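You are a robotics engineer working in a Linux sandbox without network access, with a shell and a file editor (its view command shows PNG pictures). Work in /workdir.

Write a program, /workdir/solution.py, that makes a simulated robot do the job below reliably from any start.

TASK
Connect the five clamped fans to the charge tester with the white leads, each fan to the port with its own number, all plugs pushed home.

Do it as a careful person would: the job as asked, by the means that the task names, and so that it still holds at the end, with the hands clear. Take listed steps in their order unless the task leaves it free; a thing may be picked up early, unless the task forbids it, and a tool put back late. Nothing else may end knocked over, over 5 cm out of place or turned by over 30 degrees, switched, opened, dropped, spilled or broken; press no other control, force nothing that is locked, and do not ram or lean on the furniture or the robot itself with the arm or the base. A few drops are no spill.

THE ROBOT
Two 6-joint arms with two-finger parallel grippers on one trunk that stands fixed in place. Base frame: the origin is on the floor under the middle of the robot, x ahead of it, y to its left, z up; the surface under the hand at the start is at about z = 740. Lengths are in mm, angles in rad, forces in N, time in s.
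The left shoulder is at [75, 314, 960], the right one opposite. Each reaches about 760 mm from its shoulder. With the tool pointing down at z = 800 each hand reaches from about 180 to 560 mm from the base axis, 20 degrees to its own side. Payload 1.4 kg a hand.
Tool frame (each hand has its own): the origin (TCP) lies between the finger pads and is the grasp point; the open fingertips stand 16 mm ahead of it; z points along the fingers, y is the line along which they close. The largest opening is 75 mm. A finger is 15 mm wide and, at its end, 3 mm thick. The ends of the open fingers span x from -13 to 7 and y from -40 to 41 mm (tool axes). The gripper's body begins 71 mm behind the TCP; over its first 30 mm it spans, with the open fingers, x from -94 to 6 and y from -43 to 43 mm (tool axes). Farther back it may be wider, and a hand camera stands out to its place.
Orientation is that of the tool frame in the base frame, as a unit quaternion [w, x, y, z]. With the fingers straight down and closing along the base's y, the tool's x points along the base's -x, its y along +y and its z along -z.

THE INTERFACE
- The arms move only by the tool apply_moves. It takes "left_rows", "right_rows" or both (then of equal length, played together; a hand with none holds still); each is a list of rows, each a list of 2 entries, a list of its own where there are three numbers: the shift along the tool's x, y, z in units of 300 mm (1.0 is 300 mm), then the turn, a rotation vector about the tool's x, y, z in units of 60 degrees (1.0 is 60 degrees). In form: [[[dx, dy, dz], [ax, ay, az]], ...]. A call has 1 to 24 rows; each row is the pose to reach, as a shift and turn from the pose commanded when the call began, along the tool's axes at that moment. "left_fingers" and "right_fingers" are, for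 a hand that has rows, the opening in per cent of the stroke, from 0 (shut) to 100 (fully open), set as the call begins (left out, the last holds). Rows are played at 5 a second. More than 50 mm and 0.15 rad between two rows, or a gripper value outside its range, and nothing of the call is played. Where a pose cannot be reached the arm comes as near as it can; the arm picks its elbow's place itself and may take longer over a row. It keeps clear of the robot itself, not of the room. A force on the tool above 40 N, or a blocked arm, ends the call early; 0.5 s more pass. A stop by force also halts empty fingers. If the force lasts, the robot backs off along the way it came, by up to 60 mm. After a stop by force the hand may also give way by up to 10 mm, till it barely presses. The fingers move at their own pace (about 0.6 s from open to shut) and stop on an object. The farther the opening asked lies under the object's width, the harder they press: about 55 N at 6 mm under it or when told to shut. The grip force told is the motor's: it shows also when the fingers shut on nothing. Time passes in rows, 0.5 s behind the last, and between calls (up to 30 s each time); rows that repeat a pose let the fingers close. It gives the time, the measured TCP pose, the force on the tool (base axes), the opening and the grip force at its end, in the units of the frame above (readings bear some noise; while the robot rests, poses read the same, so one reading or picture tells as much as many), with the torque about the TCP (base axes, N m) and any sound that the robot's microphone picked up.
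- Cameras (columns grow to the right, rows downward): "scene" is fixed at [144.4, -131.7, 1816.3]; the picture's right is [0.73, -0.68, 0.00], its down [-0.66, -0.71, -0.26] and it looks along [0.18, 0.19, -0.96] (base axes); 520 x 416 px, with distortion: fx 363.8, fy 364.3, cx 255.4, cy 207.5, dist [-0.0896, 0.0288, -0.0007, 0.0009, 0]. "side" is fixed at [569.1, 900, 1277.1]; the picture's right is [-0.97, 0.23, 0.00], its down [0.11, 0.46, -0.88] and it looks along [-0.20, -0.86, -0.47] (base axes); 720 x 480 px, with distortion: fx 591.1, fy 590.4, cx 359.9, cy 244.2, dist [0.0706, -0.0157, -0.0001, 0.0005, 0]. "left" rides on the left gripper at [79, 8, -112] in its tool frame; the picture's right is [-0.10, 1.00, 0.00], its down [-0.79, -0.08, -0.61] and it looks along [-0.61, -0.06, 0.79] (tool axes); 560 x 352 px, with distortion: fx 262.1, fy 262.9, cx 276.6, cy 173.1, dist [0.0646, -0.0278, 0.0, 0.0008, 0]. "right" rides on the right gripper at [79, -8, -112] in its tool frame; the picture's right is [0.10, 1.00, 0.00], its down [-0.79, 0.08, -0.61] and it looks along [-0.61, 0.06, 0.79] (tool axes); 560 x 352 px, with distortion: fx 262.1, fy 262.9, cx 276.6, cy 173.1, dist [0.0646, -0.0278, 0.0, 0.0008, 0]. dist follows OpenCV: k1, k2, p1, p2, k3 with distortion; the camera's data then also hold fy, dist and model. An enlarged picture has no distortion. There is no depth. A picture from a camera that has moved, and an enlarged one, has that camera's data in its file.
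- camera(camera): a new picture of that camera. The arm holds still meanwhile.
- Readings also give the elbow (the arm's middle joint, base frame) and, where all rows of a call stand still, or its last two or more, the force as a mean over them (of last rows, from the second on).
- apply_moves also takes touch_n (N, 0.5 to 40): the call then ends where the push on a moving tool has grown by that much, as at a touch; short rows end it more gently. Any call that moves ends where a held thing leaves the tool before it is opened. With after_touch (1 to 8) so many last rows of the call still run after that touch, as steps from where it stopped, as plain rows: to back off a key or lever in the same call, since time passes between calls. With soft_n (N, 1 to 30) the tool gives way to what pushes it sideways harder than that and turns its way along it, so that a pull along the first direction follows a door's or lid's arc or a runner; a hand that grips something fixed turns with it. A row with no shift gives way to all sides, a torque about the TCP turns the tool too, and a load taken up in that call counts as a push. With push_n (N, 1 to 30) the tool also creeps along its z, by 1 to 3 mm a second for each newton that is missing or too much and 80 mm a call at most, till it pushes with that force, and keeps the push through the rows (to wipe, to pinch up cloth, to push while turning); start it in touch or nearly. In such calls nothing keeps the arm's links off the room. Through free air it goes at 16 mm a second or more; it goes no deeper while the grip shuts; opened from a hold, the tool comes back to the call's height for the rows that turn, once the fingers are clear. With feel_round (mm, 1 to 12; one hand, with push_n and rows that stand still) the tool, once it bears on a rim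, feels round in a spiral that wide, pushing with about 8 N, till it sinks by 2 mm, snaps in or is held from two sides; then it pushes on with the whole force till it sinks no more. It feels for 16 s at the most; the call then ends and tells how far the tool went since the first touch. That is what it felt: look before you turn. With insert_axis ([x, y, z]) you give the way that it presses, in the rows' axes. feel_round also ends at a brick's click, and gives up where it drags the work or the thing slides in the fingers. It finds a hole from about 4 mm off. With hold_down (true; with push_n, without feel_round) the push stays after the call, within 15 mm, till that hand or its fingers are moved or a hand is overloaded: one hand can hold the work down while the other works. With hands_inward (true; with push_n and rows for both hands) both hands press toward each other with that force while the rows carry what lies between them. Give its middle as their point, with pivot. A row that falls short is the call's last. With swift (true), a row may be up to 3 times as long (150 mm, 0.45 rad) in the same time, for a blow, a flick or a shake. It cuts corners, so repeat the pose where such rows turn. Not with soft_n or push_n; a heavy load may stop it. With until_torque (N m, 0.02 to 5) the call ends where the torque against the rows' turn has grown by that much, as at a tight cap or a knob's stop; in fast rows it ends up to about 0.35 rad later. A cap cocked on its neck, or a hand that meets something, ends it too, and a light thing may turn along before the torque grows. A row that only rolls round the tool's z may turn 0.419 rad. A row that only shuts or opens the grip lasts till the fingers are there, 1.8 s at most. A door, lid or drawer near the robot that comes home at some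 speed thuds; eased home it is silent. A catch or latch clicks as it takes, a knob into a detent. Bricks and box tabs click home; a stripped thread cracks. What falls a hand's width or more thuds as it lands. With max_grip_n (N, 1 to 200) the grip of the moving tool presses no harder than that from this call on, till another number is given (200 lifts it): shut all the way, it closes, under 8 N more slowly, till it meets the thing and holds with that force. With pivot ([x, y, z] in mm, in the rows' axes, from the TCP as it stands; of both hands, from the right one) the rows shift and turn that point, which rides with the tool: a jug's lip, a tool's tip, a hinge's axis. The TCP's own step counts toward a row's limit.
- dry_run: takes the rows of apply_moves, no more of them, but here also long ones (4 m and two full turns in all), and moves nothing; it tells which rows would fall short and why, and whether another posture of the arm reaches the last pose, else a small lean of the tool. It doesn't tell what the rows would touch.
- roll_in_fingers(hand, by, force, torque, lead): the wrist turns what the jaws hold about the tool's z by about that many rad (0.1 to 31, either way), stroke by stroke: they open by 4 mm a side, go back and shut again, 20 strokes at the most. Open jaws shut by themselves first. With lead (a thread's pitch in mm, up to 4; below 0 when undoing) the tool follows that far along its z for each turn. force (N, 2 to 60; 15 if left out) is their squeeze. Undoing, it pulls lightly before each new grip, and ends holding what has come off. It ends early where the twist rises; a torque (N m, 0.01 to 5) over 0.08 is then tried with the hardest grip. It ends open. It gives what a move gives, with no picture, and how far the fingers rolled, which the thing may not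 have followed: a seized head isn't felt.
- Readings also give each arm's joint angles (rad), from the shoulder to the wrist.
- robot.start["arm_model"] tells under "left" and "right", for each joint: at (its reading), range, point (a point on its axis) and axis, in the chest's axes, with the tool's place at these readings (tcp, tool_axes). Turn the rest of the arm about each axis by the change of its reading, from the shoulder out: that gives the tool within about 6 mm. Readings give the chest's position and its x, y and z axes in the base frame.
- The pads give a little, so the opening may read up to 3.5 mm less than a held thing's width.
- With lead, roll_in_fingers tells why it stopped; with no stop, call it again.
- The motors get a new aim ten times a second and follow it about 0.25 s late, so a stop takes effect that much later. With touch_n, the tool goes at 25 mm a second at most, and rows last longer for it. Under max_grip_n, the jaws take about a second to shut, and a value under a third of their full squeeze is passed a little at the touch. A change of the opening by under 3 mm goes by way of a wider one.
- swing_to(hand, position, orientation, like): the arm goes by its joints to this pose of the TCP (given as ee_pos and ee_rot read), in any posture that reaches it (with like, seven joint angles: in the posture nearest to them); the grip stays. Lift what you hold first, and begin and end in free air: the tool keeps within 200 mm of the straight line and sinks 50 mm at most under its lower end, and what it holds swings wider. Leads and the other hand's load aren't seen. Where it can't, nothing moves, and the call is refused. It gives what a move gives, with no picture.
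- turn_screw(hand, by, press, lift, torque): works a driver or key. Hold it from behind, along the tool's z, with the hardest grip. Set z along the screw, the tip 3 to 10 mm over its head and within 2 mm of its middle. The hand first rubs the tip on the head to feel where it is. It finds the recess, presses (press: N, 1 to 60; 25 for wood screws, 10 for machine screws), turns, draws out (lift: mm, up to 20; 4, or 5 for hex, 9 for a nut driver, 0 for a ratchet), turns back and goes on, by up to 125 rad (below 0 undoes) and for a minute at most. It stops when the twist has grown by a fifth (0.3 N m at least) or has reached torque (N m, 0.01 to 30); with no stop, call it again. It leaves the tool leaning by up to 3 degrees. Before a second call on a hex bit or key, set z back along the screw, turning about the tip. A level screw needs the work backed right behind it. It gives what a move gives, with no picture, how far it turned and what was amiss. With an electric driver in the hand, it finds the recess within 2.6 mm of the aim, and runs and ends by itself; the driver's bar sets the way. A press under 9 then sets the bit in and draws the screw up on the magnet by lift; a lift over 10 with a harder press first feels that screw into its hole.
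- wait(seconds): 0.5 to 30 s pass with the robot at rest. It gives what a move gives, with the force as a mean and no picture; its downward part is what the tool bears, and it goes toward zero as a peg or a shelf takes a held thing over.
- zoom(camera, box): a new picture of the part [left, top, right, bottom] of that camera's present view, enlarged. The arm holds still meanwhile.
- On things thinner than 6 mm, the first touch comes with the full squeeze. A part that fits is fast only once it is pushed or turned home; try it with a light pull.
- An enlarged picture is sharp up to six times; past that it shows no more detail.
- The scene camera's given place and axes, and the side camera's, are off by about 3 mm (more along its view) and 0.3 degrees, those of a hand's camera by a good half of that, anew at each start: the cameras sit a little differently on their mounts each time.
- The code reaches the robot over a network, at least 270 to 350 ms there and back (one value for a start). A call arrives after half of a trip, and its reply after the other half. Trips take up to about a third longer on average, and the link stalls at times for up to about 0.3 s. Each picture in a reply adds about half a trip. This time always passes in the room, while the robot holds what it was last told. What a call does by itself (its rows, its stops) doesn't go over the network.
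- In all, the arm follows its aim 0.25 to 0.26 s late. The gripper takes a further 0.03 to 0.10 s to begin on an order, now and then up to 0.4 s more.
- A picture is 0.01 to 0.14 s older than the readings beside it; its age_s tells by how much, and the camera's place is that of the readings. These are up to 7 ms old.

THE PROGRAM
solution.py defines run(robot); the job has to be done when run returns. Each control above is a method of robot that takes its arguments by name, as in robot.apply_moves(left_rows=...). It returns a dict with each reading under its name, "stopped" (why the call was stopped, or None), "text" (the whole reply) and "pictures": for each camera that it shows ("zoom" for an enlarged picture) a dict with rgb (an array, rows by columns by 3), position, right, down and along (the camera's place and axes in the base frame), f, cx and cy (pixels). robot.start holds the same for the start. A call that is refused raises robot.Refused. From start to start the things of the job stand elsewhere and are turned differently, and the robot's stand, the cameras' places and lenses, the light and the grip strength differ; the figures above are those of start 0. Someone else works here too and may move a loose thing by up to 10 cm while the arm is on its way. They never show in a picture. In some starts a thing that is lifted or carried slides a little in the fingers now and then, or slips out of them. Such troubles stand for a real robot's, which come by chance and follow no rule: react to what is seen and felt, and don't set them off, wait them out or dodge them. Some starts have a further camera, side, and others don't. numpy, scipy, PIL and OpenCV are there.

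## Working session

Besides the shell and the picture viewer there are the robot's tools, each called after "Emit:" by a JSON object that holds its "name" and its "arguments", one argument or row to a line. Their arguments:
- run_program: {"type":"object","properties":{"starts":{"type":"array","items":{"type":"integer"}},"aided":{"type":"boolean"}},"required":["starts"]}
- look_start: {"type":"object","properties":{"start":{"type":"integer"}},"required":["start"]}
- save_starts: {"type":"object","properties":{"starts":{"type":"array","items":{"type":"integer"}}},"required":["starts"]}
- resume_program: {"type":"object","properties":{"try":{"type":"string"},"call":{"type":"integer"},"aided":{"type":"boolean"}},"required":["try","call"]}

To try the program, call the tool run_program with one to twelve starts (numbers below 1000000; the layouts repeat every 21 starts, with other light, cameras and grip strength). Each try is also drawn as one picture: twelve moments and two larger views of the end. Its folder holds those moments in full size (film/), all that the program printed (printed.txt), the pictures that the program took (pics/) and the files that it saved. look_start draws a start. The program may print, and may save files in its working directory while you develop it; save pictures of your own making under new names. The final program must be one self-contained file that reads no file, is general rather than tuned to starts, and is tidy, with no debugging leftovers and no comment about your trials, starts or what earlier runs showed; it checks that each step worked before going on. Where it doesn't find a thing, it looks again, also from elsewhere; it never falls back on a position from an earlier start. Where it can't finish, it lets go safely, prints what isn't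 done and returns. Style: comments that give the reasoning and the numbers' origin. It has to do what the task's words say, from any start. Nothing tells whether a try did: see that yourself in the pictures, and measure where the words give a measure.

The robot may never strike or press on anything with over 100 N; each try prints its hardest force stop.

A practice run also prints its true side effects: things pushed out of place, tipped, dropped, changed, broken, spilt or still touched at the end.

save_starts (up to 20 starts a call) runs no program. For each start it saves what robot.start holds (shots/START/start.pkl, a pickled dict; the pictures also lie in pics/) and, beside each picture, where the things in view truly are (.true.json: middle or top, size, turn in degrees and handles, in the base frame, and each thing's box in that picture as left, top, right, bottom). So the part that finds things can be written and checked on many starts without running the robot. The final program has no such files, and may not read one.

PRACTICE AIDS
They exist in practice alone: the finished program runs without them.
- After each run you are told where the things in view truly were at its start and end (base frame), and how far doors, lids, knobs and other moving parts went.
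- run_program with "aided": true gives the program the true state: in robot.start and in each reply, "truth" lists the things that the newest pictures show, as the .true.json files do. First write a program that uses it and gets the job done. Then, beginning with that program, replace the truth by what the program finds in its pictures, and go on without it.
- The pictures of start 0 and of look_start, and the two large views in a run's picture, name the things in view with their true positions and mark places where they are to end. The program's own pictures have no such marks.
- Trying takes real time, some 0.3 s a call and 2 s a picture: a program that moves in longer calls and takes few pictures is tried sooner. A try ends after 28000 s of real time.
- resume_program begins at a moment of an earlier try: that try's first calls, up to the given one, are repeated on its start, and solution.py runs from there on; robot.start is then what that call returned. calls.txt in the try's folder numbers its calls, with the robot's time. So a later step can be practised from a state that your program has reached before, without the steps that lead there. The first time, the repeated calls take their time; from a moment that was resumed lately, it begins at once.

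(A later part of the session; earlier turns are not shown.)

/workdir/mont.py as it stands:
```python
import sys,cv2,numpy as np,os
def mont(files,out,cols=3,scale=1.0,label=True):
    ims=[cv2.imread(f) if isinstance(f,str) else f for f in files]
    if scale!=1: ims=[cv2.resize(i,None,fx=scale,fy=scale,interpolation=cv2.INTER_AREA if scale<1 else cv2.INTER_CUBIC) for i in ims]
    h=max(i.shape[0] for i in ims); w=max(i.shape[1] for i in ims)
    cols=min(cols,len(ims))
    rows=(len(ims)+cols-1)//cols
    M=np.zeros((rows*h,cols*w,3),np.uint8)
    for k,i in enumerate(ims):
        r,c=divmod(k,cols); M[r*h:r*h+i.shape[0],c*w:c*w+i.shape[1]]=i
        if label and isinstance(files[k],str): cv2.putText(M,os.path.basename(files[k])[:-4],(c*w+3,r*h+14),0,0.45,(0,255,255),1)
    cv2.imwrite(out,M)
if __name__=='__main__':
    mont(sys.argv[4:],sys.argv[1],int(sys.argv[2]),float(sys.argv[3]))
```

```bash
cd /workdir && sed -n 1,345p src/c_job.py
```

```text
PAD = np.array([1.8, 0, 11.8])
HINGE = np.array([-2.0, 0, 3.5])
CORNER = np.array([-10.0, 0, 2.5])
LOOP = np.array([[170, 0, 16], [147, 0, 16], [120, -10, 8], [90, -45, 0], [55, -82, 0], [25, -65, 35], [5, -30, 62], [0, 0, 45]])
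SEARCH = [(100, 190), (110, 370), (-20, 320), (220, 320), (100, 20), (-80, 130), (0, 470), (210, 470), (330, 300)]


def channel(n):
    return PITCH * (3 - n)


def socket(n):
    return pose(SOCKET + [0, channel(n), 0])


def port(n):
    return pose([0, channel(n), 0], lying(0, 90))


def seated(shape, mouth):
    return Plug(shape, mouth @ pose([1.2 - shape.length / 2, 0, 0]))


def gapes(view, mouth, size):
    patch = np.array([[0, y, z] for y in np.linspace(-.3, .3, 7) for z in (-.1, 0, .1)]) * size
    shifts = np.array([[0, y, z] for y in np.arange(-1.5, 2, .5) for z in np.arange(-1.5, 2, .5)])
    inner = sample(view.gray, view.pixel(apply(mouth, patch + shifts[:, None]))).mean(1).min()
    face = np.array([[0, y, z] for y in np.linspace(-1.8, 1.8, 60) for z in np.linspace(-1.5, 1.5, 30)]) * size
    dark, light = np.percentile(sample(view.gray, view.pixel(apply(mouth, face))[None]), [3, 70])
    log('gapes', inner / light, dark / light)  #DEV
    return inner < min(0.6 * light, dark + 0.3 * (light - dark))


def hand_points(opening):
    back = np.r_[0:45:3, 45:86:8].astype(float)
    inner, rear, front = opening / 2 + 0 * back, HEEL[0] + 0 * back, TOE[0] - 0.9 * back
    outer = inner + np.maximum(2.84 + .18 * back, .55 * back - 7)
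    lines = (rear, inner), (rear, outer), ((rear + front) / 2, outer), (front, inner), (front, inner + 3)
    fingers = [np.c_[x, s * y, HEEL[2] - back] for s in (-1, 1) for x, y in lines]
    ring = np.linspace(0, 2 * np.pi, 16)
    camera = [np.c_[85 + 22 * np.cos(ring), y + 0 * ring, 22 * np.sin(ring) - 119] for y in (-22, 0, 22)]
    return np.vstack(fingers + camera)


def grip_angle(G):
    return np.degrees(np.arctan2(G[2, 0], -G[0, 0]))


def spun(G, angle):
    return G @ pose(CORNER, turn([0, np.radians(angle), 0])) @ pose(-CORNER)


def grasp_pose(plug, backward, tilt, lean, opening, twist=0):
    along, across = plug.P[:3, 0], min(plug.P[:3, 1], plug.P[:3, 2], key=lambda axis: abs(axis[2]))
    if (np.cross(along, across)[2] < 0) != backward:
        across = -across
    R = lying(np.degrees(np.arctan2(-across[0], across[1])) + twist, 0, lean * np.degrees(np.arcsin(across[2]))) @ attitude(0, tilt)
    T = placed(PAD, R, apply(plug.P, [-2, 0, 0]))
    level = T[2, 3]
    if plug.shape is WIDE and not backward:
        T = placed(HINGE, R, apply(plug.P, CORNER * [1, 0, 0]) + CORNER[2] * np.cross(along, across))
    floor = plug.lowest if plug.lowest < TABLE + 8 else TABLE + 3
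    lift = max(0, floor + 0.5 - apply(T, hand_points(opening))[:, 2].min())
    return shifted(T, lift * UP), T[2, 3] + lift - level


def fan_tilts(hand, n):
    plug = seated(SMALL, socket(n))
    return [tilt for tilt in (34, 38, 30, 42, 26, 46, 22, 49) if hand.reaches(grasp_pose(plug, False, tilt - 2, 0, 12)[0])]


def tool_for(hand, mouth, depth):
    return mouth @ pose([depth, 0, 0] - hand.held.shape.tip) @ inv(hand.held.P)


def shove(peak):
    return [*range(7, peak, 2), *[peak] * 5, *range(peak, 5, -3), 5]


def check_hold(hand):
    if hand.width < 5:
        hand.held = None
        raise Trouble('the plug has left the fingers')


def measure_hold(hand, sure=True):
    check_hold(hand)
    view, fits = hand.look(apply(hand.T, hand.held.middle), 48), []
    slips = [(0, across) for across in (0, -3, 3, -6, 6)] + [(along, 0) for along in (-4, 4, -8, 8)]
    for (along, across), angle in itertools.product(slips, (0, -8, 8, -17, 17, -28, 28)):
        guess = shifted(hand.T @ spun(hand.held.P, angle) @ pose([along, 0, 0]), across * view.T[:3, 1])
        plug = fit_plug(view, Plug(hand.held.shape, guess), [1 if sure else .3, .4, 1, .03, .07, .01], 2.5)
        change = to_step(inv(hand.T @ hand.held.P @ pose(CORNER)) @ plug.P @ pose(CORNER))
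        fits.append((plug.score - norm(change[:3]) / 100 - abs(change[4]) / 5, plug))
        if sure and fits[0][1].score > 0.85:
            break
    plug = max(fits, key=lambda fit: fit[0])[1]
    dev_fit(plug, 'hold', (inv(hand.T) @ plug.P)[:3, 3], grip_angle(inv(hand.T) @ plug.P), 'was', hand.held.middle, grip_angle(hand.held.P), 'corner', apply(inv(hand.T) @ plug.P, CORNER))  #DEV
    if plug.score < 0.55:
        raise Trouble('the plug does not sit squarely in the fingers')
    hand.held = Plug(plug.shape, inv(hand.T) @ plug.P)


class Job:
    def __init__(self, robot):
        self.robot = robot
        self.left, self.right = Hand(robot, 'left', np.eye(4)), Hand(robot, 'right', np.eye(4))
        self.hand, self.bench = None, np.eye(4)
        self.in_fan, self.in_port, self.unchecked = set(), set(), set()
        self.proud, self.landing = {}, {}
        self.bystanders, self.awkward, self.overhead = [], [], None
        self.steps = {n: [] for n in (5, 4, 3, 2, 1)}

    def hand_for(self, n):
        near, far = (self.right, self.left) if n > 3 else (self.left, self.right)
        return near if fan_tilts(near, n) or not fan_tilts(far, n) else far

    def park(self, hand):
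        hand.travel(self.bench @ pose([300, hand.side * 430, 980], attitude(0, 10)), fingers=75)

    def find_bench(self):
        for hand in (self.left, self.right):
            self.park(hand)
        for name in ('scene', 'scene', 'side'):
            if name in self.robot.start['pictures']:
                view = View(self.robot.camera(camera=name)['pictures'][name])
                score, T = match_tester(view, pose([-390, 0, TABLE - 740]) @ view.told, 150, [0])
                log('bench', score, (T @ inv(view.told))[:3, 3])  #DEV
                if score > 0.45:
                    self.bench = self.left.base = self.right.base = T @ inv(view.told)
                    DEV['B'] = self.bench  #DEV
                    return
        raise Trouble('the tester is not in sight')

    def use(self, hand):
        if self.hand not in (None, hand):
            self.park(self.hand)
        self.hand = hand
        if not hand.calibrated:
            self.calibrate(hand)

    def calibrate(self, hand):
        stations = [(-10, 90, 130, 0, 0), (10, 10, 90, -30, 5), (-20, 170, 80, -30, 0), (-10, 60, 80, 20, 12), (-52, 85, 75, 0, 0)]
        for first in (0, 3, 1):
            hand.forget()
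            shares = []
            for x, y, z, heading, tilt in stations[first:] + stations[:first]:
                poses = [pose([x - 2.2 * more, hand.side * (y + more), z + 30 * bool(self.in_port)],
                              attitude(hand.side * heading, tilt + more)) for more in range(0, 31, 3)]
                hand.go(next(filter(hand.reaches, poses), poses[-1]), fingers=75)
                shares.append(hand.learn(hand.look(), self.landmarks()))
            log('NOTE shares' if min(shares) < .7 else 'shares', np.array(shares) * 100)  #DEV
            if np.median(shares) > 0.72 and hand.learn_fingers():
                break
        else:
            raise Trouble(f'the {hand.name} camera does not show the tester clearly')
        hand.calibrated = True
        log('calibrated', hand.error[:6] * 1000, hand.error[6:])  #DEV
        DEV[hand.name] = hand.mount, hand.error, hand.doubt  #DEV

    def landmarks(self):
        free = [min((abs(y - channel(n)) for n in self.in_fan), default=PITCH) > 10 for y in SOCKET_EDGES[:, 1]]
        return np.vstack([TESTER_EDGES, SOCKET_EDGES[free]])

    def finished_plugs(self):
        return [seated(SMALL, socket(n)) for n in self.in_fan] + [seated(WIDE, port(n)) for n in self.in_port]

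    def room(self, T, opening):
        stand = apply(self.bench, [[-500, -700, 0], [176, 700, 895]])
        standing = [[[-6, channel(n) - 9, 0], [6, channel(n) + 9, 60]] for n in self.in_port]
        return distance_to(np.array([*SOLIDS, stand, *standing]), apply(T, hand_points(opening))).min()

    def crowding(self, T, opening):
        points = apply(T, hand_points(opening))[:, None]
        return max([0] + [25 - norm(points - LOOP - [0, channel(n), 0], axis=2).min() for n in self.in_fan & self.in_port])

    def view_from(self, poses, opening):
        hand = self.hand
        for T in poses:
            if self.room(T, opening) > 25 and hand.reaches(T):
                hand.travel(T, fingers=opening)
                view = hand.look()
                if not hand.learn(view, self.landmarks()):
                    hand.local = np.eye(4)
                    view.T = hand.T @ view.lens
                return view
        return None

    def scan(self, point, distance=280, heading=0):
        sight = self.hand.mount[:3, 3] * [1, 0, 1] + distance * np.array([-.342, 0, .94])
        angles = sorted(itertools.product((heading, heading / 2, 0), range(-10, 70, 5)), key=lambda a: a[1] - 0.5 * abs(a[0]))
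        poses = [placed(sight, attitude(*a), [point[0], point[1], TABLE]) for a in dict.fromkeys(angles)]
        view, plugs = self.view_from([shifted(T, max(0, 45 - T[2, 3]) * UP) for T in poses], 30), []
        for spot in thick_spots(view) if view else []:
            x, y, _ = apply(inv(self.bench), spot)
            gaps = [norm(view.pixel(spot) - view.pixel(p.middle)) / view.scale(p.middle) for p in self.finished_plugs() + plugs]
            if x > 180 and abs(y) < 600 and min(gaps, default=99) > 17:
                plug = identify(view, spot)
                if not (plug and plug.score > 0.92 and abs(plug.P[2, 1]) < 0.3) and norm(spot[:2] - point[:2]) < 250:
                    plug = identify(self.hand.look(spot, 80), spot)
                plugs += [plug] if plug else []
        log('scan', point, plugs)  #DEV
        return plugs

    def inspect(self, plug, shape):
        heading = (heading_of(plug.P) + 90) % 180 - 90
        near = [(norm(p.middle - plug.middle) + 50 * (p.shape is not shape), p) for p in self.scan(plug.middle, 220, np.clip(heading, -50, 50))]
        for _, guess in sorted(near + [(75, plug)], key=lambda option: option[0]):
            self.overhead = self.hand.look(guess.middle, 80)
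            found = identify(self.overhead, guess.middle)
            if found:
                if found.shape is not shape: log('NOTE shape', plug, found)  #DEV
                return found
            if guess is plug:
                raise Trouble(f'the {shape.name} plug is not where it was seen')

    def examine(self, n):
        self.use(self.hand_for(n))
        hand, plug = self.hand, seated(SMALL, socket(n))
        if not self.view_from([pose([30 - 2.2 * tilt, channel(n), 130], attitude(0, tilt)) for tilt in range(10, 50, 5)], 75):
            raise Trouble(f'the camera cannot get a view of lead {n}')
        log('examine', n, n in self.in_fan, n in self.in_port)  #DEV
        DEV['tag'] = 'exam'  #DEV
        if n in self.in_port and gapes(hand.look(port(n)[:3, 3], 60), port(n), [0, 14, 6.4]):
            self.in_port.remove(n)
            self.landing.pop(n, None)
            log('NOTE port empty', n)  #DEV
        view = hand.look(plug.middle, 70)
        DEV['tag'] = None  #DEV
        found = max((fit_plug(view, Plug(SMALL, shifted(plug.P, [-out, 0, 0])), [3, 1, .3, .02, .02, .03], 2)
                     for out in (0, 2.5, 5)), key=lambda fit: fit.score)
        dev_fit(found, 'seat', found.middle - plug.middle)  #DEV
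        self.proud.pop(n, None)
        if gapes(view, socket(n), [0, 10, 3.6]) and found.score < 0.6:
            if n in self.in_fan: log('NOTE socket empty', n)  #DEV
            self.in_fan.discard(n)
        elif found.score > 0.6 and plug.middle[0] - found.middle[0] > 1.1:
            self.proud[n] = plug.middle[0] - found.middle[0]
            log('NOTE proud', n)  #DEV

    def plan_grasp(self, plug, tilts):
        view, options = self.overhead, []
        white = whiteness(view, 25 * view.scale(plug.middle))
        cv2.fillConvexPoly(white, cv2.convexHull(np.int32(view.pixel(apply(plug.P, plug.shape.body * 1.4)))), 0)
        ranked = [*enumerate(tilts), *enumerate((34, 26, 18, 10, 2, 42, 50, -6), 25)]
        gaps = (16, 0), (11, 0), (7, 0), (20, 18), (20, -18), (24, 32), (24, -32)
        for backward, (rank, tilt), (gap, twist), lean in itertools.product((False, True), ranked, gaps, (1, 0.5, 0)):
            opening = plug.shape.width + gap
            T, lift = grasp_pose(plug, backward, tilt, lean, opening, twist)
            room = self.room(T, opening)
            if room > 1:
                blind = out_of_sight(apply(T, self.hand.mount[:3, 3]), apply(plug.P, plug.shape.body)).mean()
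                track = [[x, y, HEEL[2]] for x in (0, HEEL[0]) for y in np.linspace(-opening / 2 - 4, opening / 2 + 4, 30)]
                clutter = sample(white, view.pixel(apply(T, track))[None]).max()
                cost = (100 * backward + rank + 3 * (1 - lean) + 3 * max(0, lift - 3) - opening / 6 + abs(twist) / 2.2
                        + 2 * blind + max(0, 5 - room) + 2.5 * clutter + self.crowding(T, opening) / 4)
                options.append((cost, T, (backward, tilt, lean, opening, twist)))
        for _, T, grasp in sorted(options, key=lambda option: option[0]):
            if self.hand.reaches(T) and self.hand.reaches(shifted(T, 12 * UP)):
                return grasp
        raise Trouble(f'the fingers cannot get at the {plug.shape.name} plug')

    def follow(self, plug, span):
        hand = self.hand
        if out_of_sight(apply(hand.T, hand.mount[:3, 3]), apply(plug.P, plug.shape.body)).mean() > 0.3:
            hand.learn(hand.look(), self.landmarks(), free=False)
            return plug
        view, sigma = hand.look(plug.middle, 60), [2, 2, 2, .05, .03, .05]
        found = fit_plug(view, plug, sigma, 3)
        if found.score < 0.85:
            guesses = [shifted(plug.P, view.T[:3, :2] @ [np.cos(a), np.sin(a)] * span) for a in np.radians(range(0, 360, 60))]
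            guesses += [plug.P @ pose(R=lying(0, dip, roll)) for dip, roll in ((-15, 0), (15, 0), (0, -30), (0, 30))]
            found = max([found] + [fit_plug(view, Plug(plug.shape, P), sigma, 3) for P in guesses],
                        key=lambda fit: fit.score - norm(to_step(inv(plug.P) @ fit.P)[3:]) / 5)
        if found.score < 0.65:
            found = identify(view, plug.middle, [plug.shape]) or found
        dev_fit(found, 'follow')  #DEV
        return found if found.score > 0.55 else None

    def take(self, plug, tilts):
        hand, shape, bias = self.hand, plug.shape, np.zeros(3)
        looped = any(-125 < plug.middle[1] - channel(n) < -20 < plug.middle[0] < 140 for n in self.in_fan & self.in_port)
        if looped: log('NOTE looped')  #DEV
        for height in (30, 11):
            grasp = self.plan_grasp(plug, tilts)
            log('take', plug, grasp)  #DEV
            T = shifted(grasp_pose(plug, *grasp)[0], height * UP)
            way = [shifted(T, [0, -35, 0])] + [T] * (height < 30) if looped else [T]
            if height == 30 or norm(to_step(inv(hand.T) @ T)[3:]) > 0.2:
                hand.travel(shifted(way[0], max(0, 45 - T[2, 3]) * UP), height=50, fingers=grasp[3], rest=1)
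            if norm(hand.go(*way, step=12, fingers=grasp[3])) > 10:
                raise Trouble('something is in the way of the hand')
            plug = self.follow(plug, 4)
            if not plug:
                raise Trouble(f'the {shape.name} plug is no longer under the hand')
        for attempt in range(5):
            T = shifted(grasp_pose(plug, *grasp)[0], -bias)
            hand.go(shifted(T, np.clip(hand.T[2, 3] - T[2, 3] + 5 * bool(attempt), 7, 14) * UP), T, step=6)
            plug = self.follow(plug, 3) or plug
            miss = apply(hand.T, PAD) - apply(grasp_pose(plug, *grasp)[0], PAD)
            log('miss', miss @ plug.P[:3, 0], miss)  #DEV
            if abs(miss @ plug.P[:3, 0]) < 1.8 + 0.4 * attempt and abs(miss[2]) < 1.4 + 0.6 * attempt and norm(miss) < 6:
                break
            bias = np.clip(bias + 0.5 * miss, -4, 4)
        else:
            raise Trouble(f'the fingers do not get down beside the {shape.name} plug')
        G = inv(hand.T) @ plug.P
        hand.grip(0)
        log('gripped', hand.width)  #DEV
        on_edge = hand.width < shape.thick + 0.4
        if not -2.6 < hand.width - (shape.thick if on_edge else shape.width) < 0.4:
            raise Trouble(f'the fingers stopped at {hand.width:.1f} mm, which is not a {shape.name} plug')
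        hand.held = Plug(shape, pose(G[:3, 3] * [1, 0, 1], lying(0, grip_angle(G) - 180, 90 * on_edge)))
        return not grasp[0] and not on_edge

    def release(self):
        hand = self.hand
        hand.held = None
        hand.go(hand.T, rest=3)
        hand.grip(max(hand.width + 4, 28))
        hand.go(shifted(hand.T, 60 * UP), step=20)

    def resting_pose(self, spot):
        hand, options = self.hand, []
        for heading in range(-90, 91, 15):
            for dip in (0, 15, 30, 50, 70, 85, -15):
                for roll in (0, 55, -55, 180, 125, -125):
                    plug = Plug(hand.held.shape, pose([*spot, 0], lying(heading, dip, roll)))
                    T = shifted(plug.P, (TABLE + 2 - plug.lowest) * UP) @ inv(hand.held.P)
                    lift = max(0, TABLE + 2 - apply(T, hand_points(28))[:, 2].min())
                    if lift < 8 and T[2, 2] < -0.6 and self.room(T, 28) > 5:
                        cost = abs(heading) + abs(dip) + 3 * lift + abs(roll) / 4 + 4 * self.crowding(T, 28)
                        options.append((cost, shifted(T, lift * UP)))
        return next((T for _, T in sorted(options, key=lambda option: option[0]) if hand.reaches(T)), None)

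    def hoist(self):
        hand = self.hand
        start = np.array([max(hand.T[0, 3], 430 + self.bench[0, 3]), hand.T[1, 3], 0])
        hand.go(shifted(hand.T, 30 * UP), pose(start + 130 * UP, attitude(0, 50)), step=20, rest=0)
        for height, tilt in ((200, 63), (260, 75), (320, 86), (375, 88)):
            lag = hand.go(pose(start + height * UP, attitude(0, tilt)), step=30)
            check_hold(hand)
            if lag[2] > (55 if self.in_port and height < 375 else 15):
```

```bash
cd /workdir && sed -n 346,680p src/c_job.py
```

```text
                log('SNAG', height, lag)  #DEV
                hand.go(pose(start + 130 * UP, attitude(0, 50)), step=20)
                return False
        return True

    def bay(self, n):
        hand, y = self.hand, channel(n)
        if hand is not self.hand_for(n):
            while abs(y) < 300 and not hand.reaches(placed(PAD, attitude(0, 30), [105, y, TABLE + 5])):
                y += 10 * hand.side
        return y

    def lay(self, n):
        hand, high = self.hand, attitude(0, 88)
        repeats = self.steps[n].count(self.lay_again)
        x, y = np.array([135, self.bay(n)]) + [(0, 0), (10, 14), (-6, -12), (14, -4)][repeats % 4]
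        under = y + 55 * (hand.held.shape is SMALL)
        hand.go(pose([x, hand.T[1, 3], 375], high), pose([x, under, 375], high), step=30, rest=6)
        check_hold(hand)
        hand.go(pose([x, under, 275], attitude(0, 83)), pose([x - 23, y + 25, 170], attitude(0, 53)), step=18, rest=0)
        self.landing[n] = np.array([x - 34, under - 4, TABLE])

    def bring_over(self, n):
        if self.hoist():
            self.lay(n)
        elif n == 5:
            self.landing[n] = np.mean(CORD, axis=0)
        else:
            raise Trouble('the lead is caught')

    def put_down(self, n):
        hand, y = self.hand, self.bay(n) + 47 * (self.hand.held.shape is WIDE)
        for spot in [((105, 120, 95)[len(self.steps[n]) // 2 % 3], y)] + [(105, y + hand.side * 20 * k) for k in range(8)]:
            T = self.resting_pose(spot)
            if T is not None:
                hand.travel(T, height=60 if n in self.in_fan else 110, step=18, max_grip_n=200)
                self.landing[n] = np.array([*spot, TABLE])
                self.awkward = [middle for middle in self.awkward if norm(middle[:2] - spot) > 80]
                break
        self.release()

    def push_home(self, mouth, sight):
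        hand, bias = self.hand, np.zeros(3)
        way = mouth[:3, 0]
        for lean in (0, 2, 4, 6, 8):
            aim = mouth @ pose(R=lying(0, -lean))
            if all(hand.reaches(tool_for(hand, aim, depth)) for depth in (-3, hand.held.shape.nose)):
                break
        else:
            raise Trouble('the arm cannot line the plug up')

        def tip():
            return apply(inv(mouth) @ hand.T @ hand.held.P, hand.held.shape.tip)

        for attempt in range(4):
            hand.go(*[shifted(tool_for(hand, aim, depth), -bias) for depth in (-10, -2.5)], step=4)
            hand.learn(hand.look(mouth[:3, 3], sight), self.landmarks(), free=False, least=20)
            miss = tip() * [0, 1, 1]
            log('lined up', tip(), lean)  #DEV
            if norm(miss) < 1.8 + 0.3 * attempt:
                break
            bias += 0.4 * mouth[:3, :3] @ miss
        hand.go(shifted(tool_for(hand, aim, 1.5), -bias), step=2, way=way, push=[1])
        snapped = False
        for push in [[3], [4, 6], *map(shove, (9, 13, 16, 19, 22))]:
            centring = mouth[:3, 1:3] @ np.clip(tip()[1:], -4, 4) * (0.4 / max(push) if max(push) < 9 else 0)
            with suppress(Stopped):
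                hand.go(tool_for(hand, aim, max(tip()[0] + 2, 5)), step=2, way=way - centring, push=push)
            log('push', max(push), tip())  #DEV
            snapped = snapped or 'snap' in hand.heard
            if snapped and max(push) >= 13:
                return True
            check_hold(hand)
            astray = norm(tip()[1:]) > 5 or tip()[0] > hand.held.shape.nose + 7 or max(push) >= 9 and tip()[0] < 1.8
            if astray and not snapped:
                break
        hand.go(hand.T, rest=3)
        hand.go(shifted(hand.T, -16 * way), step=4)
        return False

    def find_loose(self, n):
        zone, options = self.landing.get(n, np.array([105, channel(n) + 25]))[:2], []

        def effort(plug):
            away = norm(plug.middle[:2] - zone)
            failures = sum(norm(plug.middle - middle) < 20 for middle in self.awkward)
            beyond = away > 75 and self.hand.side * plug.middle[1] < -30
            return away - 350 * (away < 75) + 300 * (plug.shape is WIDE) + 170 * failures + 900 * beyond

        left_over = any(p.shape is SMALL and p.middle[1] < channel(5) for p in self.bystanders)
        right_first = self.hand_for(n) is self.right if n in self.landing else n > 3 or n == 3 and left_over
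        for hand in (self.right, self.left) if right_first else (self.left, self.right):
            self.use(hand)
            self.bystanders = []
            for looks, spot in enumerate([zone] + [(x, hand.side * y) for x, y in SEARCH]):
                plugs = self.scan(spot) if hand.side * spot[1] > -80 else []
                self.bystanders += plugs
                options += [(effort(plug), hand, plug) for plug in plugs]
                if looks and any(option[0] < min(350 + 50 * looks, 800) for option in options):
                    break
            else:
                continue
            break
        if not options:
            raise Trouble('no loose lead is in sight')
        _, hand, plug = min(options, key=lambda option: option[0])
        self.use(self.hand_for(n) if norm(plug.middle[:2] - zone) < 75 else hand)
        return plug

    def fan_end(self, n):
        plug = self.find_loose(n)
        hand, tilts = self.hand, fan_tilts(self.hand, n)
        self.awkward.append(plug.middle)
        plug = self.inspect(plug, plug.shape)
        self.awkward[-1] = plug.middle
        square = self.take(plug, [tilt + np.degrees(np.arcsin(plug.P[2, 0])) for tilt in tilts])
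        square = square and plug.shape is SMALL and bool(tilts) and min(tilts) - 5 < grip_angle(hand.held.P) < 53
        ends = plug.middle, apply(plug.P, [0, 42, 0])
        self.bystanders = [p for p in self.bystanders if min(norm(p.middle - end) for end in ends) > 20]
        if square and n == 5 and any(norm(end[:2] - [45, -165]) < 65 and end[1] > -185 for end in ends):
            self.landing[n] = ends[1]
            hand.go(shifted(hand.T, [5, 0, 45]), step=12)
        else:
            self.bring_over(n)
        if not square: log('NOTE not square')  #DEV
        self.enter_fan(n) if square else self.put_down(n)

    def enter_fan(self, n):
        hand, near = self.hand, tool_for(self.hand, socket(n), -25)
        hand.go(shifted(near, [0, 10, 40]), shifted(near, 20 * UP), step=18)
        hand.learn(hand.look(), self.landmarks(), least=30)
        for offset in ([0, 0, 0.2], [0, 0, 0.8], [0, 1.2, 0], [0, -1.2, 0], [0, 0, -1.2]):
            mouth = shifted(socket(n), offset)
            hand.go(tool_for(hand, mouth, -60), step=12)
            measure_hold(hand)
            hand.go(tool_for(hand, mouth, -14), step=12)
            if self.push_home(mouth, 110):
                self.in_fan.add(n)
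                return self.release()
        raise Trouble(f'the small plug does not go into fan {n}')

    def regrip(self, plug, T):
        hand = self.hand
        hand.travel(shifted(T, [-15, 0, 40]), fingers=plug.shape.width + 14)
        hand.learn(hand.look(), self.landmarks(), least=20)
        hand.go(shifted(T, 20 * UP), T, step=8)
        hand.grip(0)
        hand.held = Plug(plug.shape, inv(T) @ plug.P)
        log('regripped', hand.width)  #DEV
        check_hold(hand)

    def pull_out(self):
        hand = self.hand
        T, out = hand.T, -(hand.T @ hand.held.P)[:3, 0]
        for pull in range(1, 16):
            pops = hand.pops
            hand.go(shifted(T, 12 * out), step=4, way=out, push=[pull] * 3 + [min(pull, 5)])
            hand.pops = pops
            log('pull', pull, hand.T[:3, 3] - T[:3, 3])  #DEV
            check_hold(hand)
            if (hand.T[:3, 3] - T[:3, 3]) @ out > 11:
                return
        self.release()
        raise Trouble(f'the {plug.shape.name} plug does not come out')

    def regrip_at_fan(self, n):
        self.use(self.hand_for(n))
        plug = seated(SMALL, shifted(socket(n), [-self.proud.pop(n, 0), 0, 0]))
        self.regrip(plug, grasp_pose(plug, False, (fan_tilts(self.hand, n) + [49])[0], 0, 26)[0])

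    def seat_again(self, n):
        self.unchecked.add(n)
        self.regrip_at_fan(n)
        with suppress(Stopped):
            self.hand.go(shifted(self.hand.T, [3, 0, 0]), step=2, way=socket(n)[:3, 0], push=[3, 5] + shove(16))
        self.release()

    def lay_again(self, n):
        self.regrip_at_fan(n)
        self.pull_out()
        self.in_fan.remove(n)
        self.hand.go(tool_for(self.hand, shifted(socket(n), 10 * UP), -50), step=12)
        self.bring_over(n)
        self.enter_fan(n)

    def start_over(self, n):
        self.use(self.hand_for(n))
        plug = seated(WIDE, port(n))
        self.regrip(plug, placed(PAD, attitude(0, max(10, self.upright(n) + 2)), plug.middle))
        self.pull_out()
        self.in_port.remove(n)
        self.bring_over(n)
        self.put_down(n)

    def upright(self, n):
        return next((tilt for tilt in range(-20, 20, 2) if self.hand.reaches(pose([0, channel(n), 40], attitude(0, tilt)))), 20)

    def find_wide(self, n):
        def doubt(plug):
            away = norm(plug.middle - self.landing[n])
            alike = [other for other in self.bystanders if plug.P[:3, 0] @ other.P[:3, 0] > 0.97]
            unmoved = any(norm(plug.middle - other.middle) < 12 for other in alike)
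            paired = any(other.shape is SMALL and norm(plug.middle - apply(other.P, [0, 42, 0])) < 20 for other in plugs)
            owned = any(norm(plug.middle - self.landing[m]) < away for m in (self.in_fan - self.in_port) & set(self.landing))
            return away + 100 * (unmoved + paired + owned + (plug.shape is SMALL))

        for offset, distance in (([0, 0, 0], 260), ([-50, 40, 0], 280), ([40, -60, 0], 280)):
            plugs = self.scan(self.landing[n] + offset, distance)
            if plugs and min(map(doubt, plugs)) < 125:
                plug = self.inspect(min(plugs, key=doubt), WIDE)
                if plug.shape is WIDE:
                    return plug
        del self.landing[n]
        raise Trouble(f'the wide plug of lead {n} is not in sight')

    def stand_up(self, n, goal):
        hand, G = self.hand, self.hand.held.P
        wall = pose([-5, TESTER[0][1], 0], lying(90)) if n == 5 else pose([TESTER[0][0], min(channel(n) + 35, 155), 0])
        first, way = grip_angle(G), wall[:3, 0]

        def against_wall(angle):
            tilt = np.interp(angle, [45, 92], [-10, 4])
            depth = np.interp(angle - tilt, [35, 55, 80], [-8, -10, -7])
            return wall @ placed(apply(spun(G, angle - first), WIDE.tip), attitude(0, tilt), [-2, 0, depth])

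        hand.travel(shifted(against_wall(first), -8 * way), height=55)
        hand.learn(hand.look(), self.landmarks())
        hand.go(shifted(against_wall(first), -way), step=4, rest=0)
        hand.grip(0, 1, 5)
        angle, push = first, 1.4
        for _ in range(12):
            T = against_wall(min(angle + 15, goal + 2))
            hand.go(T, step=3, way=way, push=[push])
            check_hold(hand)
            while angle < 120 and apply(inv(wall) @ hand.T @ spun(G, angle - first), WIDE.tip)[0] > -1:
                angle += 1
            log('pivot', push, angle, apply(inv(wall) @ hand.T @ spun(G, angle - first), WIDE.tip))  #DEV
            if angle > goal - 3:
                break
            push = np.clip(push + 0.12 * (T[:3, 3] - hand.T[:3, 3]) @ way, 0.5, 5.5)
        hand.grip(0)
        hand.held = Plug(WIDE, spun(G, angle - first))
        hand.go(shifted(hand.T, -10 * way), wall @ placed(PAD, attitude(0, 0), [-42, 0, 28]), step=12)
        measure_hold(hand, sure=False)

    def port_end(self, n):
        self.use(self.hand_for(n))
        hand = self.hand
        square = self.take(self.find_wide(n), [28, 22, 34, 16, 10, 40])
        hand.go(shifted(hand.T, (55 if hand.T[0, 3] < 70 else 30) * UP), step=12)
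        check_hold(hand)
        if not square:
            log('NOTE not square')  #DEV
            return self.put_down(n)
        measure_hold(hand)
        upright = self.upright(n)
        for _ in range(6):
            if grip_angle(hand.held.P) < max(70, 86 + upright):
                self.stand_up(n, max(84, 93 + upright))
                continue
            hand.travel(tool_for(hand, port(n), -14), height=55)
            hand.learn(hand.look(), self.landmarks())
            if self.push_home(port(n), 90):
                self.in_port.add(n)
                self.unchecked.add(n)
                return self.release()
            hand.travel(placed(PAD, attitude(0, 0), [25, channel(n) + 35, 55]), height=55)
            measure_hold(hand, sure=False)
        raise Trouble(f'the wide plug does not go into port {n}')

    def recover(self, n):
        hand = self.hand
        for _ in range(3):
            try:
                if hand.held and hand.width > 5:
                    hand.go(hand.T, rest=3)
                    return self.put_down(n)
                return self.release()
            except (Trouble, self.robot.Refused) as why:
                log('recover', why)  #DEV
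                hand.held = None

    def next_step(self, n):
        if n not in self.in_fan:
            return self.start_over if n in self.in_port else self.fan_end
        if n in self.in_port:
            return self.seat_again if n in self.proud else None
        if n in self.proud or n not in self.landing or self.steps[n][-2:] == [self.port_end] * 2:
            return self.lay_again
        return self.port_end

    def attempt(self, step, n):
        try:
            if step != self.examine: log('===', step.__name__, n)  #DEV
            step(n)
        except (Trouble, self.robot.Refused) as why:
            log('TROUBLE', why)  #DEV
            dev_side(self, 'trouble')  #DEV
            self.recover(n)
            if step != self.examine and n in self.in_fan | self.in_port:
                self.unchecked.add(n)
        if self.hand.pops:
            log('NOTE pop')  #DEV
            self.hand.pops = 0
            self.unchecked |= self.in_fan | self.in_port

    def work(self):
        surveyed = False
        while True:
            for n in sorted(self.unchecked, reverse=self.hand is self.right):
                self.attempt(self.examine, n)
            self.unchecked = set()
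            todo = [n for n, steps in self.steps.items() if self.next_step(n) and len(steps) < 16]
            if DEV['clock'] > 1700: return  #DEV
            if todo:
                n, surveyed = todo[0], False
                step = self.next_step(n)
                self.steps[n].append(step)
                if len(self.steps[n]) % 7 == 0:
                    self.hand_for(n).calibrated = False
                self.attempt(step, n)
            elif surveyed:
                return
            else:
                self.unchecked, surveyed = self.in_fan | self.in_port, True


def run(robot):
    job = Job(robot)
    job.find_bench()
    job.work()
    job.park(job.hand)
    print('fans', sorted(job.in_fan), 'ports', sorted(job.in_port))
    dev_side(job, 'end')  #DEV
```

```bash
cd /workdir; cat lg.sh sm.sh; cat at.py show.py; ls runs | tail -30
```

```text
# lg.sh RUN t0 t1 [grep pattern]
awk -v a=$2 -v b=$3 '$1+0>=a && $1+0<=b' runs/$1/log.txt | grep -v "TEXT \['stops so far: [0-9]*'\]" | grep -E "${4:-.}" | sed -E 's/ +/ /g; s/\[ /[/g; s/ \]/]/g' | cut -c1-${5:-130}
for d in runs/$1*; do echo "== ${d#runs/*start}: $(grep -E '===|TROUBLE|SNAG|taut|Error|NOTE' $d/log.txt | sed -E 's/^ *([0-9]+)\.[0-9] /\1 /; s/=== fan_end /F/; s/=== port_end /P/; s/=== lay_again /L/; s/^[0-9]+ TROUBLE (the )?/!/; s/^[0-9]+ NOTE /*/; s/ +/ /g' | cut -c1-${2:-36} | tr '\n' ';' | cut -c1-${3:-900})"; done
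# at.py RUNPREFIX PATTERN before cols width [max]: pictures just before log lines that match
from show import *
import re
ims=[]
for d in sorted(glob.glob('runs/'+sys.argv[1]+'*')):
    lines=open(d+'/log.txt').read().split('\n'); pics=[]; L=None; k=0
    for l in lines:
        if ' PIC ' in l: pics.append(int(l.split()[-1]))
        elif re.search(sys.argv[2],l):
            k+=1
            if len(sys.argv)>6 and str(k) not in sys.argv[6].split(','): continue
            L=L or getlog(d[5:])[0]
            for b in sys.argv[3].split(','):
                n=pics[-1]+1-int(b)
                if n not in L: continue
                im=cam(L[n])['rgb'][:,:,::-1]
                if L[n]['h']: im=im[::-1,::-1]
                s=int(sys.argv[5])/im.shape[1]; im=cv2.resize(im,None,fx=s,fy=s,interpolation=cv2.INTER_AREA); cv2.putText(im,'%s:%d t%.0f'%(d.split('start')[1],n,L[n]['clock']),(3,14),0,0.5,(0,255,255)); ims.append(im)
print(len(ims)); mont(ims[:36],'v/a.png',int(sys.argv[4]))
# show.py RUNGLOB cols scale n1 n2 a-b ... : montage of logged pictures -> v/a.png
import sys,glob,pickle,cv2,numpy as np
from mont import mont
def getlog(pat):
    d=sorted(glob.glob(f'runs/{pat}'))[-1]; L,D=pickle.load(open(d+'/log.pkl','rb')); return {e['n']:e for e in L if e['kind']=='pic'},D
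def cam(e): return {**e['cam'],'rgb':cv2.imdecode(e['cam']['rgb'],1)}
if __name__=='__main__':
    L,D=getlog(sys.argv[1]); ims=[]
    for a in sys.argv[4:]:
        r=[int(x) for x in a.split('-')]
        for n in range(r[0],r[-1]+1):
            if n not in L: continue
            im=cam(L[n])['rgb'][:,:,::-1]; 
            if L[n]['h']: im=im[::-1,::-1]
            s=float(sys.argv[3])*560/im.shape[1]; im=cv2.resize(im,None,fx=s,fy=s,interpolation=cv2.INTER_AREA); cv2.putText(im,str(n),(3,14),0,0.5,(0,255,255)); ims.append(im)
    mont(ims,'v/a.png',int(sys.argv[2]))
019_start8
019_start9
020_start1
020_start8
021_start3
022_start0
022_start10
022_start12
022_start13
022_start14
022_start15
022_start16
022_start17
022_start18
022_start19
022_start20
022_start8
023_start10
024_start10
024_start13
024_start14
024_start18
024_start19
024_start20
024_start23
024_start24
024_start25
024_start28
024_start30
024_start32
```

```bash
cd /workdir && sh lg.sh runs/024_start24 425 690 'scan|identify|TROUBLE|NOTE|take|===' 230 | head -70
```

```text
awk: fatal: cannot open file `runs/runs/024_start24/log.txt' for reading: No such file or directory
```

```bash
cd /workdir && sh lg.sh 024_start24 425 690 'scan|identify|TROUBLE|NOTE|take|===' 230 | head -50; python3 at.py 024_start24 'TROUBLE' 3,2,1,0 4 400 1,2,3,4
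```

```text
 430.6 === fan_end 3
 435.5 identify 0.99 small(154.3 261.5 -30.2|h28 p-0 r-0|0.99) 0.72 small(154.0 261.2 -29.9|h-152 p-0 r0|0.95) 0.60 small(152.1 259.4 -28.6|h28 p0 r45|0.69)
 435.5 identify 0.55 small(61.7 -178.5 -25.9|h25 p-29 r45|0.82) 0.51 small(64.1 -183.6 -28.5|h-121 p4 r-45|0.55) 0.50 small(65.6 -182.9 -29.2|h61 p-2 r43|0.74)
 435.5 identify 0.28 wide(67.4 -164.0 -27.5|h-93 p-2 r-41|0.42) 0.20 small(70.1 -165.4 -28.9|h-90 p-5 r-45|0.35) 0.11 small(63.7 -148.6 -22.7|h2 p-52 r-3|0.34)
 435.5 identify 0.14 small(67.0 -143.6 -25.6|h77 p-22 r45|0.23) 0.10 small(58.6 -136.5 -19.7|h55 p-50 r41|0.27) 0.03 wide(65.8 -139.6 -23.7|h72 p-23 r41|0.25)
 435.5 scan [105. 25.] [wide(135.5 300.1 -31.3|h28 p-1 r1|1.00), small(154.3 261.5 -30.2|h28 p-0 r-0|0.99), small(61.7 -178.5 -25.9|h25 p-29 r45|0.82)]
 445.5 identify 0.29 wide(25.2 -216.6 -28.1|h134 p3 r-89|0.37) 0.28 small(28.0 -218.4 -30.1|h133 p4 r-89|0.31) 0.28 wide(21.0 -213.1 -23.5|h134 p-24 r90|0.41)
 445.5 scan (100, -190) []
 451.1 identify 0.29 small(19.5 -195.6 -25.4|h-57 p-21 r-82|0.40) 0.25 small(21.4 -197.0 -29.5|h-61 p0 r-88|0.35) 0.24 small(17.0 -193.1 -28.8|h121 p-1 r89|0.27)
 451.1 identify 0.30 small(19.4 -195.6 -25.3|h-57 p-21 r-83|0.40) 0.13 small(18.7 -197.2 -25.4|h118 p-21 r89|0.24) 0.12 small(20.2 -196.8 -29.3|h118 p-0 r89|0.21)
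 451.1 scan [61.7 -178.5 -25.9] []
 451.1 identify
 451.1 TROUBLE the small plug is not where it was seen
 462.0 === fan_end 3
 465.8 identify 1.00 small(154.6 261.8 -30.4|h28 p-0 r-0|1.00) 0.73 small(154.3 261.5 -30.2|h-152 p-0 r0|0.95) 0.61 small(152.6 259.8 -28.8|h28 p0 r45|0.70)
 465.8 identify 0.31 small(71.1 -166.7 -28.7|h-91 p-3 r-41|0.47) 0.26 small(68.9 -162.6 -25.9|h59 p-22 r42|0.36) 0.26 wide(69.3 -165.0 -27.6|h-88 p-7 r-47|0.37)
 465.8 identify 0.64 wide(61.0 -174.0 -22.3|h-88 p-20 r-41|0.76) 0.55 small(68.1 -184.9 -31.6|h-112 p-0 r-5|0.58) 0.49 wide(67.2 -174.3 -27.3|h-100 p-6 r-46|0.55)
 465.8 identify 0.10 small(68.8 -143.8 -26.7|h77 p-25 r44|0.23) -0.01 small(59.7 -138.3 -19.3|h60 p-49 r45|0.26) -0.06 wide(67.4 -139.7 -24.6|h74 p-25 r43|0.22)
 465.8 scan [105. 25.] [wide(135.9 300.6 -31.6|h28 p-1 r0|1.00), small(154.6 261.8 -30.4|h28 p-0 r-0|1.00), wide(61.0 -174.0 -22.3|h-88 p-20 r-41|0.76)]
 475.6 identify 0.30 wide(20.2 -211.8 -23.4|h133 p-23 r-90|0.43) 0.26 wide(24.8 -216.4 -27.9|h134 p2 r-89|0.35) 0.24 small(24.5 -216.7 -31.4|h137 p-0 r-0|0.32)
 475.6 scan (100, -190) []
 481.2 identify 0.27 wide(174.2 -603.7 -27.4|h-158 p-22 r-24|0.60) 0.24 small(175.0 -605.2 -29.1|h-179 p-1 r43|0.62) 0.24 small(175.0 -605.2 -29.1|h1 p1 r-43|0.60)
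 481.2 identify
 481.2 identify 0.28 small(178.8 -602.6 -26.4|h-162 p-18 r44|0.59) 0.27 small(181.4 -605.0 -29.0|h-179 p-0 r43|0.62) 0.27 wide(177.2 -598.7 -22.3|h-154 p-25 r-58|0.60)
 481.2 identify 0.29 small(160.1 -605.0 -28.9|h-180 p-0 r44|0.62) 0.28 wide(159.2 -602.0 -25.6|h-178 p-2 r-29|0.61) 0.27 small(160.1 -605.0 -28.9|h0 p0 r-44|0.59)
 481.2 scan (110, -370) [small(360.5 -603.9 -28.0|h-153 p-23 r-1|0.88), wide(61.7 -120.9 -27.3|h-132 p-0 r45|0.99)]
 492.1 identify
 492.1 scan (-20, -320) [wide(163.8 -599.9 -26.9|h-179 p0 r-48|0.86)]
 498.5 scan [61.7 -120.9 -27.3] []
 498.5 identify
 498.5 TROUBLE the wide plug is not where it was seen
 506.5 === fan_end 3
 510.9 identify 1.00 small(154.7 261.7 -30.4|h28 p-0 r-0|1.00) 0.71 small(154.4 261.4 -30.1|h-152 p-0 r0|0.94) 0.63 small(152.1 259.1 -28.4|h28 p-0 r45|0.72)
 510.9 identify 0.50 wide(62.9 -179.0 -26.9|h-117 p0 r-45|0.53) 0.47 small(65.6 -182.4 -28.8|h62 p-1 r43|0.69) 0.46 small(63.4 -182.2 -28.1|h-122 p3 r-52|0.50)
 510.9 identify 0.24 small(71.4 -167.2 -29.4|h77 p-4 r46|0.38) 0.22 wide(68.3 -163.2 -27.7|h-92 p-2 r-41|0.39) 0.21 small(70.2 -165.6 -28.6|h-90 p-5 r-46|0.37)
 510.9 identify 0.12 small(67.6 -144.2 -25.8|h77 p-23 r45|0.22) 0.11 small(67.8 -145.9 -28.8|h109 p2 r47|0.38) 0.07 small(57.6 -128.1 -20.7|h73 p-48 r43|0.27)
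 510.9 scan [105. 25.] [wide(135.5 300.1 -31.4|h28 p-1 r1|1.00), small(154.7 261.7 -30.4|h28 p-0 r-0|1.00)]
 520.8 identify 0.30 wide(20.1 -211.8 -23.4|h133 p-22 r-90|0.43) 0.27 wide(24.6 -216.0 -27.9|h134 p2 r-89|0.34) 0.24 small(24.0 -216.1 -31.5|h137 p-0 r-0|0.33)
 520.8 scan (100, -190) []
 526.2 identify 0.25 small(179.6 -605.7 -29.8|h-179 p-0 r44|0.61) 0.25 small(173.8 -602.7 -26.5|h-162 p-18 r44|0.59) 0.24 small(179.6 -605.7 -29.8|h1 p1 r-44|0.59)
 526.2 identify 0.27 small(161.3 -605.6 -29.7|h-180 p-0 r44|0.62) 0.26 wide(172.5 -598.6 -22.2|h-153 p-25 r-58|0.60) 0.26 wide(180.8 -602.1 -26.0|h-177 p-3 r-29|0.61)
 526.2 identify
 526.2 identify 0.28 wide(161.0 -601.7 -25.5|h-178 p-2 r-30|0.61) 0.28 wide(161.0 -601.7 -25.5|h2 p2 r30|0.60) 0.28 small(161.7 -605.3 -29.5|h-180 p-0 r44|0.62)
 526.2 scan (110, -370) [small(358.9 -603.3 -27.9|h-153 p-23 r-1|0.88), small(62.4 -120.5 -29.0|h-132 p0 r45|1.00)]
 537.9 scan [62.4 -120.5 -29.] []
 537.9 identify
 537.9 TROUBLE the small plug is not where it was seen
 545.9 === fan_end 3
 550.0 identify 1.00 small(154.5 261.3 -30.2|h28 p-0 r-0|1.00) 0.72 small(154.6 261.4 -30.3|h-152 p-0 r0|0.94) 0.60 small(152.2 259.1 -28.5|h28 p-1 r46|0.69)
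 550.0 identify 0.64 wide(63.5 -184.5 -27.7|h-115 p-7 r-44|0.68) 0.54 wide(61.0 -187.3 -30.1|h-127 p3 r1|0.57) 0.50 wide(63.7 -184.3 -27.7|h66 p8 r44|0.72)
16
```

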